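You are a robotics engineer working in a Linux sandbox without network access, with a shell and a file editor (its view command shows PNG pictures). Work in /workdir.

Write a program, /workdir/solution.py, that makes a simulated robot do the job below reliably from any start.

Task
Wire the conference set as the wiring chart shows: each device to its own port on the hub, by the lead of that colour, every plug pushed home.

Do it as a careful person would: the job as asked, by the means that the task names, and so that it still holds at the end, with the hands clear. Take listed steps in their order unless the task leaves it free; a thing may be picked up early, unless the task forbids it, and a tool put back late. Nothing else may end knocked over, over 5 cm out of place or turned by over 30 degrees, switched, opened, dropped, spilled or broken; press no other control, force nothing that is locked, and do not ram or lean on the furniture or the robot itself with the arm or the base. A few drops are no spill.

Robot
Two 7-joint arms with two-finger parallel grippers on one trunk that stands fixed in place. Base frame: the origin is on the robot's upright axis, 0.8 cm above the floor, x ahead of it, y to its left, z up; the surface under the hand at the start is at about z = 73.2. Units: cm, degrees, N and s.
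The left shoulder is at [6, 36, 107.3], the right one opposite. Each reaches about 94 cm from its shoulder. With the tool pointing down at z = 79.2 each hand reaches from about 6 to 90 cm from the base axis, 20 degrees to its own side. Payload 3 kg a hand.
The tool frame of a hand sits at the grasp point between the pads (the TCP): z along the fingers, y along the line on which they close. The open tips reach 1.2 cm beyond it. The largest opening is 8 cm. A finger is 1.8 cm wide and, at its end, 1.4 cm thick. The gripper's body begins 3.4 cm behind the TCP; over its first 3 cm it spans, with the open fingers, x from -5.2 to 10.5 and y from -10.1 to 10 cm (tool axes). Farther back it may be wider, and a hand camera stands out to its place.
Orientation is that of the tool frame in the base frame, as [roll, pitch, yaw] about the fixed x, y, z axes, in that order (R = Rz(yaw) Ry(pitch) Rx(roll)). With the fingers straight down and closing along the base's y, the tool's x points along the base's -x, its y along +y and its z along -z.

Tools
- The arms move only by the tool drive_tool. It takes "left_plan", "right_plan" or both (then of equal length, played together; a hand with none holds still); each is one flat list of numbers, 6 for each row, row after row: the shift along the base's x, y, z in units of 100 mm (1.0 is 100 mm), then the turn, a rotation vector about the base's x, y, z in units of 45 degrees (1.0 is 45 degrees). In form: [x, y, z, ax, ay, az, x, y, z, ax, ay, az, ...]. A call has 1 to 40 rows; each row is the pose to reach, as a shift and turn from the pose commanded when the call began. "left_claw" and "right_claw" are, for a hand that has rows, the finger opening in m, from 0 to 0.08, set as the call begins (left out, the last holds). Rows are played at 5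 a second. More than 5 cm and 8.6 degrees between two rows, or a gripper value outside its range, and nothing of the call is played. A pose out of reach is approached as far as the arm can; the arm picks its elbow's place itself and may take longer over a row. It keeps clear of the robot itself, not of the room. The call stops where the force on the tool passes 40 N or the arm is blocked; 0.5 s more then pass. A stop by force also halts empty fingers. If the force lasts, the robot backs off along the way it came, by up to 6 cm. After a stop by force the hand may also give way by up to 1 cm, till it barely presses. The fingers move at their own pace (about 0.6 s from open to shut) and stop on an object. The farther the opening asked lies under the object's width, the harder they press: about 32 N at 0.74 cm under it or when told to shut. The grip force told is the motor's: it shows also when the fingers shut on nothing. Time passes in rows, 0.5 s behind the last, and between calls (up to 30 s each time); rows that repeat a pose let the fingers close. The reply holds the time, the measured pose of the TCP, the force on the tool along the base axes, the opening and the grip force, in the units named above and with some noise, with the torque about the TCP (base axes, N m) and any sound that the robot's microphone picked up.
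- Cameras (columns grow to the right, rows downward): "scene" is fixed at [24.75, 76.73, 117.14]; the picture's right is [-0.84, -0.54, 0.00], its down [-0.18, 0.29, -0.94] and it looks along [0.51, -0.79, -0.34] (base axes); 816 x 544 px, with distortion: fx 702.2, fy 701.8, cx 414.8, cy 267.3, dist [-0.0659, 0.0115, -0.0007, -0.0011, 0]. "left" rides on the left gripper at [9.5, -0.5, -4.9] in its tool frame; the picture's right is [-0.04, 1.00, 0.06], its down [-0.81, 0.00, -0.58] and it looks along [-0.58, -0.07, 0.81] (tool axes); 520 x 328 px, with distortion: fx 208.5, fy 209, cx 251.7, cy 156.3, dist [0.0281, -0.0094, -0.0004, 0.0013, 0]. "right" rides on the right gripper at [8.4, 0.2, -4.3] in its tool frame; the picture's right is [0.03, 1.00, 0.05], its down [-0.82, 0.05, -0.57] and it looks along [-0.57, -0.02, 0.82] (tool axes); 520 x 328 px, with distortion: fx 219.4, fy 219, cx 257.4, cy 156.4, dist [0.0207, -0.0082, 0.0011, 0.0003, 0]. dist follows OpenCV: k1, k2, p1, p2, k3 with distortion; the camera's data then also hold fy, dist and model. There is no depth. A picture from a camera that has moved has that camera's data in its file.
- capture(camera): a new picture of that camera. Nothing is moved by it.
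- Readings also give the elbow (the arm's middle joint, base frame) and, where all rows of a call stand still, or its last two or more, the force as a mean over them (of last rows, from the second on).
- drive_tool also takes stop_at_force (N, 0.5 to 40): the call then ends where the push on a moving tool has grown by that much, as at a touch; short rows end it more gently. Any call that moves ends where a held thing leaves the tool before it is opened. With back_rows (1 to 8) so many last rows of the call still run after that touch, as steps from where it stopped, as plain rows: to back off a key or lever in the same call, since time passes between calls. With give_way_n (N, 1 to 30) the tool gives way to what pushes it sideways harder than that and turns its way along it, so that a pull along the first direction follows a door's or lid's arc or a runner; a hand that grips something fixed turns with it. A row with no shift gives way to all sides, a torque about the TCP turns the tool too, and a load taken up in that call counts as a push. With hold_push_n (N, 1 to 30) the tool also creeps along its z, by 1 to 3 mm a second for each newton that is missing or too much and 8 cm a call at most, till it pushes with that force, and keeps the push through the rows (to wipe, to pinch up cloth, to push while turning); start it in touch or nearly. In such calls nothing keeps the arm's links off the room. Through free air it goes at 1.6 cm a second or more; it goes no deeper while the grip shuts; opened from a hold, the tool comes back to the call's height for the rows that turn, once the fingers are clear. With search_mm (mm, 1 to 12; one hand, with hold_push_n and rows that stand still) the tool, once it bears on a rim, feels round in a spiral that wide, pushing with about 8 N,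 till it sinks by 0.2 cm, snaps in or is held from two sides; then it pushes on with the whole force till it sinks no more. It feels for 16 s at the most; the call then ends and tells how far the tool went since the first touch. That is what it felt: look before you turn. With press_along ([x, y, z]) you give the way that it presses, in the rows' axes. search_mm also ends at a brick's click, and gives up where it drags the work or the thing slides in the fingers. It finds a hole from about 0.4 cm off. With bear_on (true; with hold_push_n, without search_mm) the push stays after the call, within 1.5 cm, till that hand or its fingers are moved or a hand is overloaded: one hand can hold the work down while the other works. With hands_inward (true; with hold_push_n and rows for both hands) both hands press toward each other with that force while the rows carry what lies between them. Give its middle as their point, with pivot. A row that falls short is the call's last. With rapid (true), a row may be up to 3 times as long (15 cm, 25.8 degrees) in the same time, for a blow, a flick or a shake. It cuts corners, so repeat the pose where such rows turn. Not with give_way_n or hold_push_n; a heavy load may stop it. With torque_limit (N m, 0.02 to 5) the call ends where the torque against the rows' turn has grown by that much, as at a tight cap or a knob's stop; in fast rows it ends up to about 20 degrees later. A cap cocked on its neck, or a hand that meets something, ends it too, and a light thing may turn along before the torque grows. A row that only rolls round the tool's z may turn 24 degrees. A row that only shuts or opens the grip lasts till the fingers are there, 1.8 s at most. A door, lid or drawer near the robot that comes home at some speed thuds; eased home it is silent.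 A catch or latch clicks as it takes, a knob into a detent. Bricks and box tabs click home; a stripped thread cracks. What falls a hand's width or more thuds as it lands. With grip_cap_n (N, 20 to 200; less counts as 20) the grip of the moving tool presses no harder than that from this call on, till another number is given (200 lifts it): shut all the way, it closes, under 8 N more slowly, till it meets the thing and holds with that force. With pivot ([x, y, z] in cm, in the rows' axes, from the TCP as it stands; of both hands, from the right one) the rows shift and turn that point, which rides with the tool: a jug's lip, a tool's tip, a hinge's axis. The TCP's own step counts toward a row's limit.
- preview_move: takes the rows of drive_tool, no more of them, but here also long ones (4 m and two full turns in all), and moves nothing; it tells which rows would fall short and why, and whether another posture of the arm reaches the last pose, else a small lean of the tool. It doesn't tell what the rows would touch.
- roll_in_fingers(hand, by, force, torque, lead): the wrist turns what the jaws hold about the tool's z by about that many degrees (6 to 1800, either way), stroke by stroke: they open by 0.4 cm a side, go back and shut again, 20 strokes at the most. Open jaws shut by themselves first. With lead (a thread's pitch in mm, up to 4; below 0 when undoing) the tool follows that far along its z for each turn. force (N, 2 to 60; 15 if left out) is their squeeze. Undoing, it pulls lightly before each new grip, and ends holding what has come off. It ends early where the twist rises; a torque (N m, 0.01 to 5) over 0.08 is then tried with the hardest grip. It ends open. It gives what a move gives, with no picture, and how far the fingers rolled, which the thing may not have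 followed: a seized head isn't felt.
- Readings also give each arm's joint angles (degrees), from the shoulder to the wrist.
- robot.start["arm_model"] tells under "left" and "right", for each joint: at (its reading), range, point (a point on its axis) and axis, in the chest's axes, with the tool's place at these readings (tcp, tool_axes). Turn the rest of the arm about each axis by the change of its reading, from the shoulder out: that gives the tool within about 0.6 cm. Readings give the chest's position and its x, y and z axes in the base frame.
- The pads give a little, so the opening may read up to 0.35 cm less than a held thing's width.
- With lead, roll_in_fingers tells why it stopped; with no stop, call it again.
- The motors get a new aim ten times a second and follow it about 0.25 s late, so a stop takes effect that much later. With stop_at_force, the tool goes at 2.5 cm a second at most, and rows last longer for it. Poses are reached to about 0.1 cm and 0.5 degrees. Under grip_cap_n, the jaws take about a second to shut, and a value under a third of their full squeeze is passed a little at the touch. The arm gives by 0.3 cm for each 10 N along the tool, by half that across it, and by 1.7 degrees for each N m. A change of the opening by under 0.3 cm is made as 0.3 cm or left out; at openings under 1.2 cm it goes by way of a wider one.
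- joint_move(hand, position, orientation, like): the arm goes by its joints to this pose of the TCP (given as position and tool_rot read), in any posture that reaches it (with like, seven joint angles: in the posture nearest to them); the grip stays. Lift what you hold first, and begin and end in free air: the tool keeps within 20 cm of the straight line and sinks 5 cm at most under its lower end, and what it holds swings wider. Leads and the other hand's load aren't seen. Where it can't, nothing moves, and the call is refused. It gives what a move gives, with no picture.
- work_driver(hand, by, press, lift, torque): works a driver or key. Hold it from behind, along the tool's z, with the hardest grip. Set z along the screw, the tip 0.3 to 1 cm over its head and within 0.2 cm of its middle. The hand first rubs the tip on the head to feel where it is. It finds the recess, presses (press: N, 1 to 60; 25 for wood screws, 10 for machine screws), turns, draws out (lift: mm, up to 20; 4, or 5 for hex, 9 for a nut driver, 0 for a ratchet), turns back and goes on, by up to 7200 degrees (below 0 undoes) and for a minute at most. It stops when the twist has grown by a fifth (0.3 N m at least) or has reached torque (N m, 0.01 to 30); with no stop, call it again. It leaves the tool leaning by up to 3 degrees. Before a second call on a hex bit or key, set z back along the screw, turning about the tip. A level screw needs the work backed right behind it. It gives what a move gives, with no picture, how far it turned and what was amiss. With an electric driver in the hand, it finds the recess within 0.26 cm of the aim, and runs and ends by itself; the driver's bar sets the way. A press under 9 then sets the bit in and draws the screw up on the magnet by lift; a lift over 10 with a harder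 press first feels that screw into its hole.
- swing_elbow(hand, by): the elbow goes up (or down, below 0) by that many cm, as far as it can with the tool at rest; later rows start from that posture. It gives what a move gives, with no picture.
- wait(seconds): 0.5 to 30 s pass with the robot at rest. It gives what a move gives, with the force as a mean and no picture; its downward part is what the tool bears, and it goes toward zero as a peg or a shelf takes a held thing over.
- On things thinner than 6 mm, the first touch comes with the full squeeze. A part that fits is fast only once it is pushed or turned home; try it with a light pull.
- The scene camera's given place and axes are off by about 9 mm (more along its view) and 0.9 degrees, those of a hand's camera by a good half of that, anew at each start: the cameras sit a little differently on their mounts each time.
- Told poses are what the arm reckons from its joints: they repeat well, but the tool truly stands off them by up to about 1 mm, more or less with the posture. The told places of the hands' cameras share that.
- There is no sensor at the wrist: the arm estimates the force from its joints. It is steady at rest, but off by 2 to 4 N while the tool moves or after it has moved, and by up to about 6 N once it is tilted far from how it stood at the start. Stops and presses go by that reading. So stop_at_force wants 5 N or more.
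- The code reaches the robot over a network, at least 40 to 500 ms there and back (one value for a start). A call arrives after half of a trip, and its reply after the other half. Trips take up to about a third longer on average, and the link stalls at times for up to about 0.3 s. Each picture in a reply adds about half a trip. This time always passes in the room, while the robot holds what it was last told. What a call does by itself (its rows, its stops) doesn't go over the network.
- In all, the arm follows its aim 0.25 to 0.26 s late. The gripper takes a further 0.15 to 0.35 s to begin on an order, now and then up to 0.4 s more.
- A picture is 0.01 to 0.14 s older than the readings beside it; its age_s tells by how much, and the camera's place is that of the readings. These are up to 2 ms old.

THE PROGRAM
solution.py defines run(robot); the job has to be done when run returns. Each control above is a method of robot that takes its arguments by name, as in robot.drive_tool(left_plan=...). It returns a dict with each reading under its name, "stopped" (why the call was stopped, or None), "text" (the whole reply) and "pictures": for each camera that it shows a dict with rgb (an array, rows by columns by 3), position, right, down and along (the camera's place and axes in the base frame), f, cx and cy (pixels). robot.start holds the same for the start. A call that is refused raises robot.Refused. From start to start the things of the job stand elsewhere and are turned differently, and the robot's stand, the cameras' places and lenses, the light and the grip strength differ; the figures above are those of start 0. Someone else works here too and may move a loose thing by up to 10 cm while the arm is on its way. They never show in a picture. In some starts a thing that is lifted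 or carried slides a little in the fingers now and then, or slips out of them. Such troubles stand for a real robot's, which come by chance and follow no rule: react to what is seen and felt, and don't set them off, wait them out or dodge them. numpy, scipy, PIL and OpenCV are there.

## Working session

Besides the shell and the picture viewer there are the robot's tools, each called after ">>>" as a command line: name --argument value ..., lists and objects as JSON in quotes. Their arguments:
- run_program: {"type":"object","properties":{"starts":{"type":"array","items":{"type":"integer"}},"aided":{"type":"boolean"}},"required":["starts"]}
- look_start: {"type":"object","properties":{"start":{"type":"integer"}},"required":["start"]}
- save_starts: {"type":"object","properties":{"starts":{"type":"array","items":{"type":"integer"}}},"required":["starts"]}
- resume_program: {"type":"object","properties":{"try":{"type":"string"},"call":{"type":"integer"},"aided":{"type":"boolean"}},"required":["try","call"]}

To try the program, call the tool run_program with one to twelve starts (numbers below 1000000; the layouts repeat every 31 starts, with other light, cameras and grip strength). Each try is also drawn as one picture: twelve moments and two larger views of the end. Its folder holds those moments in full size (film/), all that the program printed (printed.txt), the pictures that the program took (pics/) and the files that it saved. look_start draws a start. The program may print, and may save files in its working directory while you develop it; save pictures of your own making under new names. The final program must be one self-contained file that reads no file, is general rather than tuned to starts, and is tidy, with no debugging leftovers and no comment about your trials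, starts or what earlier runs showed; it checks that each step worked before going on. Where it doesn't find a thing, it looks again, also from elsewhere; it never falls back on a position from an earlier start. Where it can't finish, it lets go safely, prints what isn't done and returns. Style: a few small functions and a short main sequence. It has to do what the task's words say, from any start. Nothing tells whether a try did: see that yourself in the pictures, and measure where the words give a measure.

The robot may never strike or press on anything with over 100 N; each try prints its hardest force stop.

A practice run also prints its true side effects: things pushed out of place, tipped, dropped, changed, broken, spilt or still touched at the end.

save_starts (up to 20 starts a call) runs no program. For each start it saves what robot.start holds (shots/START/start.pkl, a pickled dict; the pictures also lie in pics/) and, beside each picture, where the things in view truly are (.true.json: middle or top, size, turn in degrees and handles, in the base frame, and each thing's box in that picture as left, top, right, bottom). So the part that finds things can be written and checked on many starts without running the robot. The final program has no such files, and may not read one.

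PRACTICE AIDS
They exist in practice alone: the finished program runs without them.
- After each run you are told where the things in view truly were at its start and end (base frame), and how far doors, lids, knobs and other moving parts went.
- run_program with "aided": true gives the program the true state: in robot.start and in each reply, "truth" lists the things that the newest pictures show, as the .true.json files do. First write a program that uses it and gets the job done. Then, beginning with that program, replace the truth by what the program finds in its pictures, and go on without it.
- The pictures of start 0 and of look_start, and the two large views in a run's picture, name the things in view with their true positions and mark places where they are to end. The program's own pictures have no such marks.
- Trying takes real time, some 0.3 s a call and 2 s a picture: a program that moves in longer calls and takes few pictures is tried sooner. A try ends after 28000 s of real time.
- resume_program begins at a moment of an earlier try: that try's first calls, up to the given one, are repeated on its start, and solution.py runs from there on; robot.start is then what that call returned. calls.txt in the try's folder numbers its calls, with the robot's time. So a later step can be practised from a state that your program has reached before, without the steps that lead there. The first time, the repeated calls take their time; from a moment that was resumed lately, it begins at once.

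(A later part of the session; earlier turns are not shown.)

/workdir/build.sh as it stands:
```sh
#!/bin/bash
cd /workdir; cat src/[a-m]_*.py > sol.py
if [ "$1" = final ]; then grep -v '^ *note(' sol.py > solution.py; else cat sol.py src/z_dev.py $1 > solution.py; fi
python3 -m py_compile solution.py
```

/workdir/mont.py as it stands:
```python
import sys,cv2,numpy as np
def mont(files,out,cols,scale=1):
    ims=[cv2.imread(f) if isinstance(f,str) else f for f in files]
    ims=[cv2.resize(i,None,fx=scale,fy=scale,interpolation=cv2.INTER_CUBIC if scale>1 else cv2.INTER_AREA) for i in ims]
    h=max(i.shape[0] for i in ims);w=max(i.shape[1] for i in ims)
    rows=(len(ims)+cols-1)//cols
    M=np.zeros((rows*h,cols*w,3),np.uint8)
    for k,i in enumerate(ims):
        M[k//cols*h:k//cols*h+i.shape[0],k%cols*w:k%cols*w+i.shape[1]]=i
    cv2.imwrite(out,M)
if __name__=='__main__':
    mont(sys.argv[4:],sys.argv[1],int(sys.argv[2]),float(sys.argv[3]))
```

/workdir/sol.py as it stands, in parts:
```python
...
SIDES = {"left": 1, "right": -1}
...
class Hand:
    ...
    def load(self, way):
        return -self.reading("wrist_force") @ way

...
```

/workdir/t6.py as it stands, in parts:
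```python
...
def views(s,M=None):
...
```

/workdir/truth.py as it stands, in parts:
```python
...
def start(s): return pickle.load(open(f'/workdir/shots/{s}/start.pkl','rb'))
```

```bash
cd /workdir && for s in 85 89 84; do echo $s; grep -E " (box|push) |port hub" runs/023_start$s/log.txt | cut -c1-125 | sed 's/ -*0.0 0.0>/>/g'; done
```

```text
85
  57 #16 box hub <23.52 0.30 0.04|-3.8> 0.84 0.98 ERR <0.09 -0.03 0.04|0.2>
  66 #18 box speaker <25.22 -19.97 -0.03|0.4> 0.95 0.98 ERR <0.14 0.00 0.01|0.4>
  72 #20 box camera <24.38 -39.28 0.04|13.0> 0.92 0.98 ERR <-0.09 0.05 0.09|1.0>
  83 #22 box power <21.94 33.24 -0.11|4.9> 0.88 0.95 ERR <0.20 -0.09 -0.17|-0.1>
  89 #24 box network <24.93 20.50 -0.01|0.6> 0.96 0.98 ERR <0.05 -0.03 -0.07|0.6>
 130 #24 push power 24.88 [-19.8  -1.1   0.8]
 138 #26 box power <25.11 33.71 -0.07|-1.0> 0.88 0.95 ERR <0.20 -0.03 -0.14|-1.0>
 154 #26 push network 24.94 [-18.1   0.8   0.4]
 162 #28 box network <25.06 20.51 -0.02|1.6> 0.96 0.98 ERR <0.08 -0.02 -0.08|1.6>
 182 #28 push hub 23.46 [-1.6  0.7 -0.9]
 189 #30 box hub <23.68 -0.15 0.01|-2.2> 0.83 0.98 ERR <0.06 0.01 0.04|0.8>
 206 #30 push speaker 25.10 [-19.3  -0.4  -1.8]
 214 #32 box speaker <25.24 -19.99 0.01|0.7> 0.94 0.98 ERR <0.06 -0.01 0.05|0.7>
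 236 #32 push camera 24.15 [-1.4  0.5 -1.7]
 243 #34 box camera <24.84 -38.80 -0.00|9.4> 0.92 0.97 ERR <0.11 -0.08 0.03|1.4>
 587 #64 port hub <23.68 -0.16 0.02|-2.2> 0.96 ERR <0.06 0.00 0.05|0.8>
 934 #91 port hub <23.68 -0.19 -0.01|-2.2> 0.98 ERR <0.06 -0.02 0.03|0.8>
1105 #108 port hub <23.68 -0.12 0.02|-2.2> 0.97 ERR <0.06 0.04 0.05|0.8>
1199 #114 port hub <23.68 -0.22 -0.28|-2.2> 0.32 ERR <-0.94 0.04 -0.25|-2.2>
1201 #115 port hub <23.68 -0.29 -0.23|-2.2> 0.30 ERR <-0.94 -0.02 -0.20|-2.2>
1205 #116 port hub <23.68 -0.23 -0.23|-2.2> 0.28 ERR <-0.94 0.03 -0.20|-2.2>
1205 #116 SETBACK the hub box is not where it was
1229 #118 box hub <24.66 -0.31 0.01|0.2> 0.75 0.98 ERR <0.04 -0.05 0.04|0.2>
1250 #118 push hub 25.03 [-26.9  -1.7  -2. ]
1257 #120 box hub <25.14 -0.34 0.01|0.5> 0.75 0.98 ERR <0.02 -0.07 0.05|0.5>
1300 #126 port hub <25.14 -0.30 0.01|0.5> 0.97 ERR <0.02 -0.03 0.04|0.5>
1630 #153 port hub <25.14 -0.33 0.01|0.5> 0.98 ERR <0.02 -0.05 0.04|0.5>
89
  62 #16 box hub <23.11 0.26 -0.09|6.0> 0.76 0.95 ERR <-0.09 0.00 -0.01|-0.0>
  76 #18 box speaker <22.72 -20.47 0.04|3.6> 0.94 0.98 ERR <0.08 0.05 0.03|-0.4>
  82 #20 box camera <24.97 -35.09 0.07|-9.1> 0.92 0.98 ERR <-0.02 -0.03 0.05|-1.1>
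  91 #22 box power <23.54 34.28 -0.12|1.2> 0.89 0.94 ERR <0.19 0.00 -0.23|-1.8>
  97 #24 box network <22.41 19.15 0.03|7.4> 0.96 0.96 ERR <-0.13 -0.03 -0.08|1.4>
 129 #24 push power 24.97 [-19.8  -1.2   0. ]
 136 #26 box power <25.18 34.56 -0.09|-3.1> 0.88 0.94 ERR <0.13 -0.07 -0.18|-3.1>
 181 #26 push network 25.04 [-18.5   0.3  -0.8]
 188 #28 box network <25.02 19.77 0.03|1.4> 0.95 0.95 ERR <-0.09 -0.02 -0.06|1.4>
 206 #28 push hub 23.23 [-1.7  2.2  0.3]
 212 #30 box hub <23.48 0.20 -0.02|4.1> 0.80 0.96 ERR <-0.11 -0.06 -0.01|0.1>
 259 #30 push speaker 25.30 [-18.8  -3.8  -1.5]
 266 #32 box speaker <25.37 -20.05 0.04|-1.5> 0.95 0.97 ERR <-0.06 -0.02 0.06|-1.5>
 286 #32 push camera 24.87 [ 1.1 -0.8 -3.5]
 293 #34 box camera <25.21 -35.57 0.01|-5.6> 0.92 0.98 ERR <0.07 -0.00 0.03|-0.6>
 526 #54 port hub <23.48 0.24 0.00|4.1> 0.96 ERR <-0.11 -0.02 0.02|0.1>
 609 #60 port hub <23.46 0.41 0.01|4.1> 0.95 ERR <-0.02 0.04 0.03|1.1>
 692 #66 port hub <23.43 0.88 0.14|4.1> 0.91 ERR <-0.25 0.23 0.16|3.1>
 817 #76 port hub <23.39 1.39 0.32|4.1> 0.84 ERR <-0.41 0.35 0.34|5.1>
 896 #82 port hub <23.37 1.76 0.45|4.1> 0.77 ERR <-0.77 0.52 0.46|7.1>
 898 #83 port hub <23.35 1.94 0.55|4.1> 0.80 ERR <-0.79 0.69 0.57|7.1>
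 902 #84 port hub <23.46 0.47 0.53|4.1> 0.65 ERR <-0.60 -0.77 0.55|7.1>
 902 #84 SETBACK the hub box is not where it was
 924 #86 box hub <24.01 1.17 -0.01|-3.1> 0.79 0.95 ERR <-0.09 -0.04 0.01|-0.1>
 951 #86 push hub 25.14 [-27.4  -0.5  -1. ]
 958 #88 box hub <25.20 0.69 -0.03|0.3> 0.78 0.96 ERR <-0.09 -0.05 -0.01|0.3>
1151 #104 port hub <25.20 0.74 -0.02|0.3> 0.98 ERR <-0.09 0.01 -0.00|0.3>
1546 #136 port hub <25.20 0.72 -0.01|0.3> 0.96 ERR <-0.09 -0.02 0.00|0.3>
1791 #158 port hub <25.20 0.70 -0.01|0.3> 0.93 ERR <-0.09 -0.04 0.01|0.3>
1910 #170 port hub <25.20 0.75 -0.02|0.3> 0.97 ERR <-0.09 0.02 -0.00|0.3>
84
  57 #16 box hub <22.82 0.05 0.20|-8.3> 0.84 0.97 ERR <0.07 0.10 -0.05|0.7>
  70 #18 box speaker <25.22 -21.00 -0.01|-0.9> 0.94 0.98 ERR <0.09 -0.07 -0.06|-0.9>
  76 #20 box camera <24.63 -33.13 -0.05|-28.3> 0.91 0.97 ERR <0.24 0.08 -0.10|-0.3>
  84 #22 box power <23.69 34.44 -0.07|-17.2> 0.88 0.97 ERR <0.15 0.13 -0.12|-2.2>
  89 #24 box network <25.14 19.61 -0.02|0.8> 0.97 0.98 ERR <-0.01 0.10 -0.07|0.8>
 123 #24 push power 25.08 [-0.2 -1.   0.6]
 130 #26 box power <25.43 32.77 -0.10|-1.3> 0.88 0.97 ERR <0.23 0.11 -0.17|-1.3>
 145 #26 push network 25.10 [-17.1  -2.2   0. ]
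 152 #28 box network <25.12 19.59 0.04|1.1> 0.96 0.98 ERR <-0.14 0.08 -0.02|1.1>
 187 #28 push hub 25.14 [-29.   -2.4   0.8]
 194 #30 box hub <25.24 -1.02 0.01|0.1> 0.83 0.98 ERR <-0.02 0.05 -0.06|0.1>
 215 #30 push speaker 25.15 [-17.2  -2.9   0.3]
 222 #32 box speaker <25.39 -20.99 -0.00|-0.6> 0.93 0.98 ERR <0.17 -0.04 -0.07|-0.6>
 235 #32 push camera 22.25 [-19.   -2.2   3.5]
 241 #34 box camera <24.60 -33.12 -0.03|-28.0> 0.90 0.96 ERR <0.20 0.07 -0.09|-0.0>
 400 #50 port hub <25.24 -1.02 0.03|0.1> 0.96 ERR <-0.02 0.05 -0.04|0.1>
 720 #79 port hub <25.24 -1.00 0.05|0.1> 0.98 ERR <-0.02 0.07 -0.01|0.1>
 948 #101 port hub <25.24 -1.01 0.03|0.1> 0.97 ERR <-0.02 0.06 -0.03|0.1>
1191 #123 port hub <25.24 -1.12 0.08|0.1> 0.96 ERR <-0.02 -0.05 0.01|0.1>
```

```bash
cd /workdir && python3 mont.py tmp/a.png 2 1.0 runs/023_start65/map0{7,8,9}.png runs/023_start65/map1{2,5,6}.png runs/023_start79/map0{7,8,9}.png runs/023_start79/map1{0,1,3}.png
```

```text
(no output)
```

View /workdir/tmp/a.png

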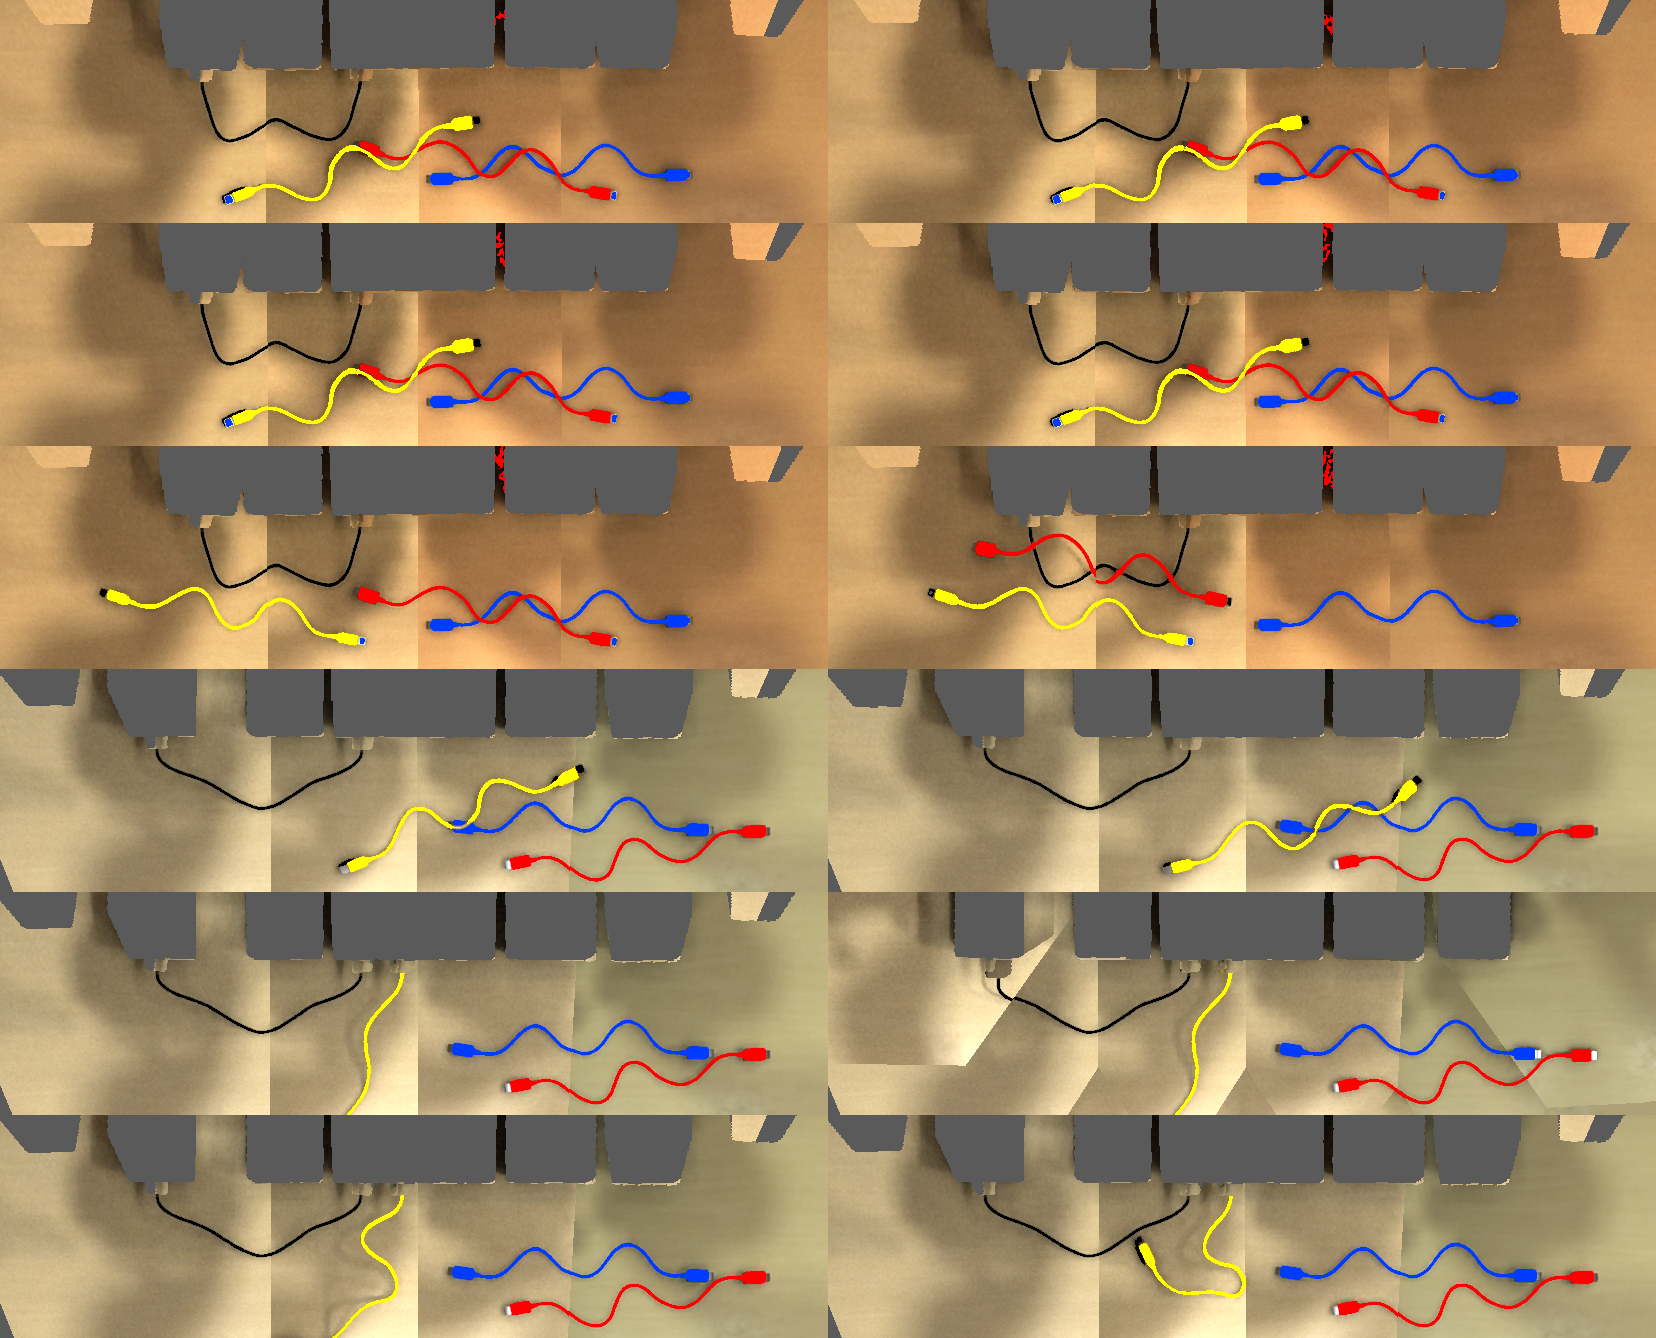

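```bash
cd /workdir && awk '$2>=695 && $2<=740' runs/023_start65/calls.txt | tr '\n' ';'; echo; awk '$2>=605 && $2<=635' runs/023_start73/calls.txt | tr '\n' ';'; echo; awk '$2>=310 && $2<=340' runs/023_start79/calls.txt | tr '\n' ';'; echo; grep -E "unw" runs/023_start{79,70,85}/log.txt | head -20 | cut -c1-120; python3 - <<'E'
import pickle
s=pickle.load(open('/workdir/shots/0/start.pkl','rb'))
m=s['arm_model']['left']
print({k:(v if k!='joints' else [(j['range']) for j in v]) for k,v in m.items()} if isinstance(m,dict) else m)
E
```

```text
390 697.1 s drive_tool;391 697.2 s capture;392 703.8 s drive_tool;393 704.9 s drive_tool;394 707.3 s drive_tool;395 711.1 s drive_tool;396 711.3 s capture;397 713.8 s drive_tool;398 713.9 s capture;399 717.1 s drive_tool;400 720.3 s drive_tool;401 720.5 s capture;402 723.0 s drive_tool;403 723.2 s capture;404 727.4 s drive_tool;405 732.4 s drive_tool;406 733.5 s drive_tool;407 735.8 s drive_tool;408 739.6 s drive_tool;409 739.8 s capture;
384 605.9 s drive_tool;385 607.6 s drive_tool;386 614.6 s drive_tool;387 619.8 s drive_tool;388 624.9 s drive_tool;389 630.2 s drive_tool;390 632.4 s drive_tool;
207 311.1 s drive_tool;208 316.4 s drive_tool;209 321.7 s drive_tool;210 327.0 s drive_tool;211 329.8 s drive_tool;212 335.4 s drive_tool;213 337.0 s drive_tool;
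runs/023_start79/log.txt: 330 #39 unwind left [ 136.   14. -127.  115.   61.   71.  -96.]
runs/023_start79/log.txt: 330 #39 unwound [ 136.   14. -127.  115.   61.   71.  -96.] None
runs/023_start79/log.txt: 357 #39 unwind left [ 110.  -26. -136.  101.  -20.   61.  -18.]
runs/023_start79/log.txt: 362 #39 unwound [-29.  20.  -3. 102.   1.  58. -32.] None
runs/023_start79/log.txt: 437 #44 unwind right [  94.  -30. -101.  118.  -34.   60.   10.]
runs/023_start79/log.txt: 441 #44 unwound [-13.   7.  -0. 120.  -0.  52. -13.] None
runs/023_start70/log.txt:1173 #115 unwind left [-90.  17.  98. 112.  39.  60. -91.]
runs/023_start70/log.txt:1179 #115 unwound [ 98. -42. -79. 114.   8.  51. -72.] None
runs/023_start70/log.txt:1208 #115 unwind left [ 88. -57. -95. 103. -58.  78.   6.]
runs/023_start70/log.txt:1212 #115 unwound [-26.  17.  -2. 107.   1.  56. -28.] None
runs/023_start70/log.txt:1352 #126 unwind right [ 60.  34. -81. 118.  39.  62. -40.]
runs/023_start70/log.txt:1355 #126 unwound [-12.   8.  -1. 120.   0.  52. -14.] None
runs/023_start85/log.txt: 415 #48 unwind left [ 116.  -15. -137.   95.   44.   96. -113.]
runs/023_start85/log.txt: 418 #48 unwound [ 90. -59. -83.  98.  -1.  81. -82.] None
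runs/023_start85/log.txt: 441 #48 unwind left [  98.  -25. -107.  119.  -29.   57.    6.]
runs/023_start85/log.txt: 445 #48 unwound [-12.   8.  -1. 121.  -0.  51. -13.] None
runs/023_start85/log.txt: 544 #58 unwind left [  99.  -24. -108.  119.  -27.   56.    5.]
runs/023_start85/log.txt: 548 #58 unwound [-12.   8.  -1. 120.   0.  52. -14.] None
runs/023_start85/log.txt: 793 #80 unwind right [ 132.  -32. -113.   90.   30.   75.  -94.]
runs/023_start85/log.txt: 793 #80 unwound [ 132.  -32. -113.   90.   30.   75.  -94.] None
{'at': [9.08, 2.0, 5.93, 126.74, -0.3, 51.31, 15.13], 'range': [[-164.0, 164.0], [-99.0, 99.0], [-164.0, 164.0], [6.0, 174.0], [-164.0, 164.0], [-33.0, 179.0], [-209.0, 119.0]], 'point': [[6.0, 36.0, 0.0], [6.0, 36.0, 0.0], [7.09, 35.83, 31.58], [15.05, 33.69, 31.3], [48.96, 24.54, 13.71], [48.96, 24.54, 13.71], [57.44, 22.24, 3.0]], 'axis': [[0.0, 0.0, -1.0], [0.1578, 0.9875, 0.0], [-0.0344, 0.0055, -0.9994], [0.2588, 0.9659, -0.0036], [-0.753, 0.2041, 0.6256], [0.262, 0.9651, 0.0005], [0.0005, -0.0007, 1.0]], 'slides': [False, False, False, False, False, False, False], 'tcp': [57.44, 22.25, -7.0], 'tool_axes': [[-1.0, 0.0011, 0.0005], [0.0011, 1.0, 0.0007], [-0.0005, 0.0007, -1.0]]}
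```

```bash
cd /workdir && cat > x7.py <<'E'
def run(robot):
    r=robot.start
    for n in SIDES:
        J=np.array(r[n+'_joint angles'])
        if abs(J[2])<75: continue
        print(n,J,r[n+'_position'],r[n+'_tool_rot'])
        s=np.sign(J[0])
        for like in ([0,10,0,115,0,55,0],[J[0]-180*s,-J[1],J[2]+180*s,*J[3:]],[0,10,0,*J[3:]],None):
            try:
                k={} if like is None else dict(like=[float(v) for v in like])
                q=robot.joint_move(hand=n,position=r[n+'_position'],orientation=r[n+'_tool_rot'],**k)
                print(like,'->',q[n+'_joint angles'],q['time'],q['text'][:150].replace('\n','|'))
            except robot.Refused as e: print(like,'refused',e)
E
./build.sh x7.py
```

```text
(no output)
```

>>> resume_program --try "023_start73" --call 388

```text
start 73: the program ran to its end; ended at 633 s after 4 calls; force stops 0; side effects: cs yellow lead b is still touched; picture: runs/024_start73/film.png
truly, at the start (base frame, cm): yellow lead middle [64.0, -26.9, 73.8]; yellow plug middle [65.8, -9.5, 74.2], turned -11.0 degrees; yellow plug middle [57.5, -43.0, 74.2], turned 163.0 degrees; black lead middle [74.0, 27.0, 73.8]; black plug middle [80.0, 43.1, 74.2], turned -24.0 degrees; black plug middle [65.6, 11.8, 74.2], turned 164.0 degrees; red lead middle [73.8, 15.5, 73.8]; red plug middle [76.2, 32.6, 74.1], turned -13.0 degrees; red plug middle [67.4, -0.6, 74.1], turned 165.0 degrees; blue lead middle [69.7, -17.4, 73.8]; blue plug middle [73.3, 0.0, 74.1], turned -24.0 degrees; blue plug middle [62.2, -33.2, 74.1], turned 160.0 degrees; camera stand middle [73.2, -39.8, 80.8], turned -87.0 degrees; network box middle [83.3, 12.9, 76.7], turned -102.0 degrees; speakerphone middle [77.1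, -26.3, 76.6], turned -103.0 degrees; power unit middle [88.6, 27.4, 76.7], turned -105.0 degrees
truly, at the end (base frame, cm): yellow lead middle [61.0, -18.7, 102.0]; yellow plug middle [60.9, -19.1, 82.4], turned 162.0 degrees; yellow plug middle [62.7, -14.6, 120.2], turned -1.0 degrees; black lead middle [72.4, 16.8, 75.3]; black plug middle [81.9, 28.6, 76.9], turned -102.0 degrees; black plug middle [76.6, 2.2, 76.9], turned -101.0 degrees; red lead middle [58.0, -13.2, 73.8]; red plug middle [59.6, 4.5, 74.1], turned -16.0 degrees; red plug middle [53.5, -30.2, 74.1], turned 170.0 degrees; blue lead middle [65.3, -15.9, 73.8]; blue plug middle [73.0, 0.0, 74.1], turned -39.0 degrees; blue plug middle [57.6, -31.8, 74.1], turned 169.0 degrees; power unit middle [88.9, 27.2, 76.7], turned -101.0 degrees
right [ 137.2   -2.  -130.7  106.7   54.4   73.2 -100.2] [62.72, -15.78, 120.96] [179.9, 53.3, -90.9]
[0, 10, 0, 115, 0, 55, 0] refused it found no way there; nothing moved
[np.float64(-42.80000000000001), np.float64(2.0), np.float64(49.30000000000001), np.float64(106.7), np.float64(54.4), np.float64(73.2), np.float64(-100.2)] -> [-31.1, 1.9, 37.4, 106.5, 54.5, 73.6, -100.2] 630.8 time: 630.8|left_position: [61.01, 48.92, 99.57]|left_tool_rot: [179.9, -0.1, -179.7]|left_wrist_force: [0.3, -1.5, 1.2]|left_torque: [0.13, -0.07, 0.
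[0, 10, 0, np.float64(106.7), np.float64(54.4), np.float64(73.2), np.float64(-100.2)] -> [-8.7, 1.5, 14.6, 106.4, 55.2, 74.2, -100.5] 632.5 time: 632.5|left_position: [61.0, 48.91, 99.58]|left_tool_rot: [179.9, -0.1, -179.7]|left_wrist_force: [1.0, -2.0, 1.4]|left_torque: [0.2, 0.0, 0.02]|
None -> [-8.8, 1.5, 14.7, 106.5, 55.2, 74.1, -100.5] 633.3 time: 633.3|left_position: [61.01, 48.91, 99.57]|left_tool_rot: [179.9, -0.1, -179.7]|left_wrist_force: [1.0, -2.0, 1.4]|left_torque: [0.2, 0.0, 0.02]
```

```bash
cd /workdir && cat > x7.py <<'E'
def run(robot):
    r=robot.start
    print(r['stopped'],r['left_position'],r['left_tool_rot'],r['left_wrist_force'],r['left_torque'],r['left_finger_gap'],r['left_joint angles'])
    for c in ('scene','left'):
        cv2.imwrite(c+'_x.png',robot.capture(camera=c)['pictures'][c]['rgb'][...,::-1])
E
./build.sh x7.py; grep -E "box (hub|speaker)" runs/023_start65/log.txt; python3 - <<'E'
import pickle
V,M=pickle.load(open('/workdir/runs/023_start65/views.pkl','rb')); print(M[0][2])
E
```

```text
  58 #16 box hub <24.36 -0.08 -0.10|1.4 -0.0 0.0> 0.82 0.97 ERR <0.02 0.07 -0.05|0.4 -0.0 0.0>
  72 #18 box speaker <24.32 -20.70 0.05|3.3 -0.0 0.0> 0.95 0.98 ERR <0.06 -0.02 0.00|0.3 -0.0 0.0>
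 213 #30 box hub <24.92 0.14 -0.05|0.3 -0.0 0.0> 0.86 0.97 ERR <-0.02 -0.01 -0.06|0.3 -0.0 0.0>
 246 #32 box speaker <25.03 -20.30 -0.00|-0.5 -0.0 0.0> 0.94 0.98 ERR <0.08 0.06 -0.01|-0.5 -0.0 0.0>
[[ 9.99390827e-01  3.48994967e-02  0.00000000e+00  5.11765497e+01]
 [-3.48994967e-02  9.99390827e-01  0.00000000e+00 -6.86361228e-01]
 [ 0.00000000e+00  0.00000000e+00  1.00000000e+00  7.36863593e+01]
 [ 0.00000000e+00  0.00000000e+00  0.00000000e+00  1.00000000e+00]]
```

>>> resume_program --try "023_start65" --call 394

```text
start 65: the program ran to its end; ended at 708 s after 2 calls; force stops 0; side effects: cs yellow lead a is still touched; picture: runs/025_start65/film.png
truly, at the start (base frame, cm): yellow lead middle [68.7, -25.7, 74.0]; yellow plug middle [69.5, -7.9, 74.3], turned -9.0 degrees; yellow plug middle [63.8, -42.7, 74.3], turned 171.0 degrees; black lead middle [65.2, 19.0, 74.0]; black plug middle [60.9, 36.7, 74.3], turned 2.0 degrees; black plug middle [65.6, 1.3, 74.3], turned -179.0 degrees; red lead middle [63.5, 19.5, 74.1]; red plug middle [67.8, 36.2, 74.2], turned -13.0 degrees; red plug middle [55.6, 3.7, 74.2], turned 166.0 degrees; blue lead middle [60.1, -22.8, 73.9]; blue plug middle [58.2, -5.2, 74.2], turned -1.0 degrees; blue plug middle [57.6, -40.1, 74.2], turned 179.0 degrees; camera stand middle [78.4, -34.8, 80.9], turned -91.0 degrees; speakerphone middle [80.2, -22.1, 76.7], turned -89.0 degrees; network box middle [80.0, 17.9, 76.8], turned -89.0 degrees; power unit middle [79.4, 30.2, 76.8], turned -87.0 degrees
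truly, at the end (base frame, cm): yellow lead middle [60.5, 8.1, 74.4]; yellow plug middle [66.4, -8.8, 74.3], turned -173.0 degrees; yellow plug middle [56.9, 25.3, 74.4], turned 19.0 degrees; black lead middle [67.6, 18.9, 75.0]; black plug middle [74.9, 6.7, 77.1], turned -93.0 degrees; red lead middle [60.6, -12.0, 74.2]; red plug middle [63.1, 5.8, 74.2], turned -20.0 degrees; red plug middle [55.3, -28.8, 74.3], turned 168.0 degrees; blue lead middle [60.1, -22.8, 73.9]; blue plug middle [58.2, -5.2, 74.2], turned -1.0 degrees; blue plug middle [57.6, -40.1, 74.2], turned 179.0 degrees; conference hub middle [81.6, -1.6, 77.0], turned -92.0 degrees; speakerphone middle [80.9, -22.1, 76.7], turned -92.0 degrees; network box middle [82.3, 17.8, 76.8], turned -92.0 degrees; camera stand middle [80.4, -34.8, 80.9], turned -92.0 degrees; power unit middle [82.8, 30.1, 76.8], turned -92.0 degrees
stopped in row 8 (left hand): the force on the tool changed by as much as was asked; the commanded pose now lies on the row's line, as far along as the tool got [65.96, -4.77, 76.1] [-179.7, 8.1, 155.0] [-0.2, 0.2, 2.3] [0.06, -0.07, 0.0] 3.89 [24.5, 53.7, 11.2, 87.3, -17.8, 32.6, 20.0]
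```

```bash
cd /workdir && python3 mont.py tmp/a.png 2 1.0 runs/025_start65/scene_x.png runs/025_start65/left_x.png
```

```text
(no output)
```

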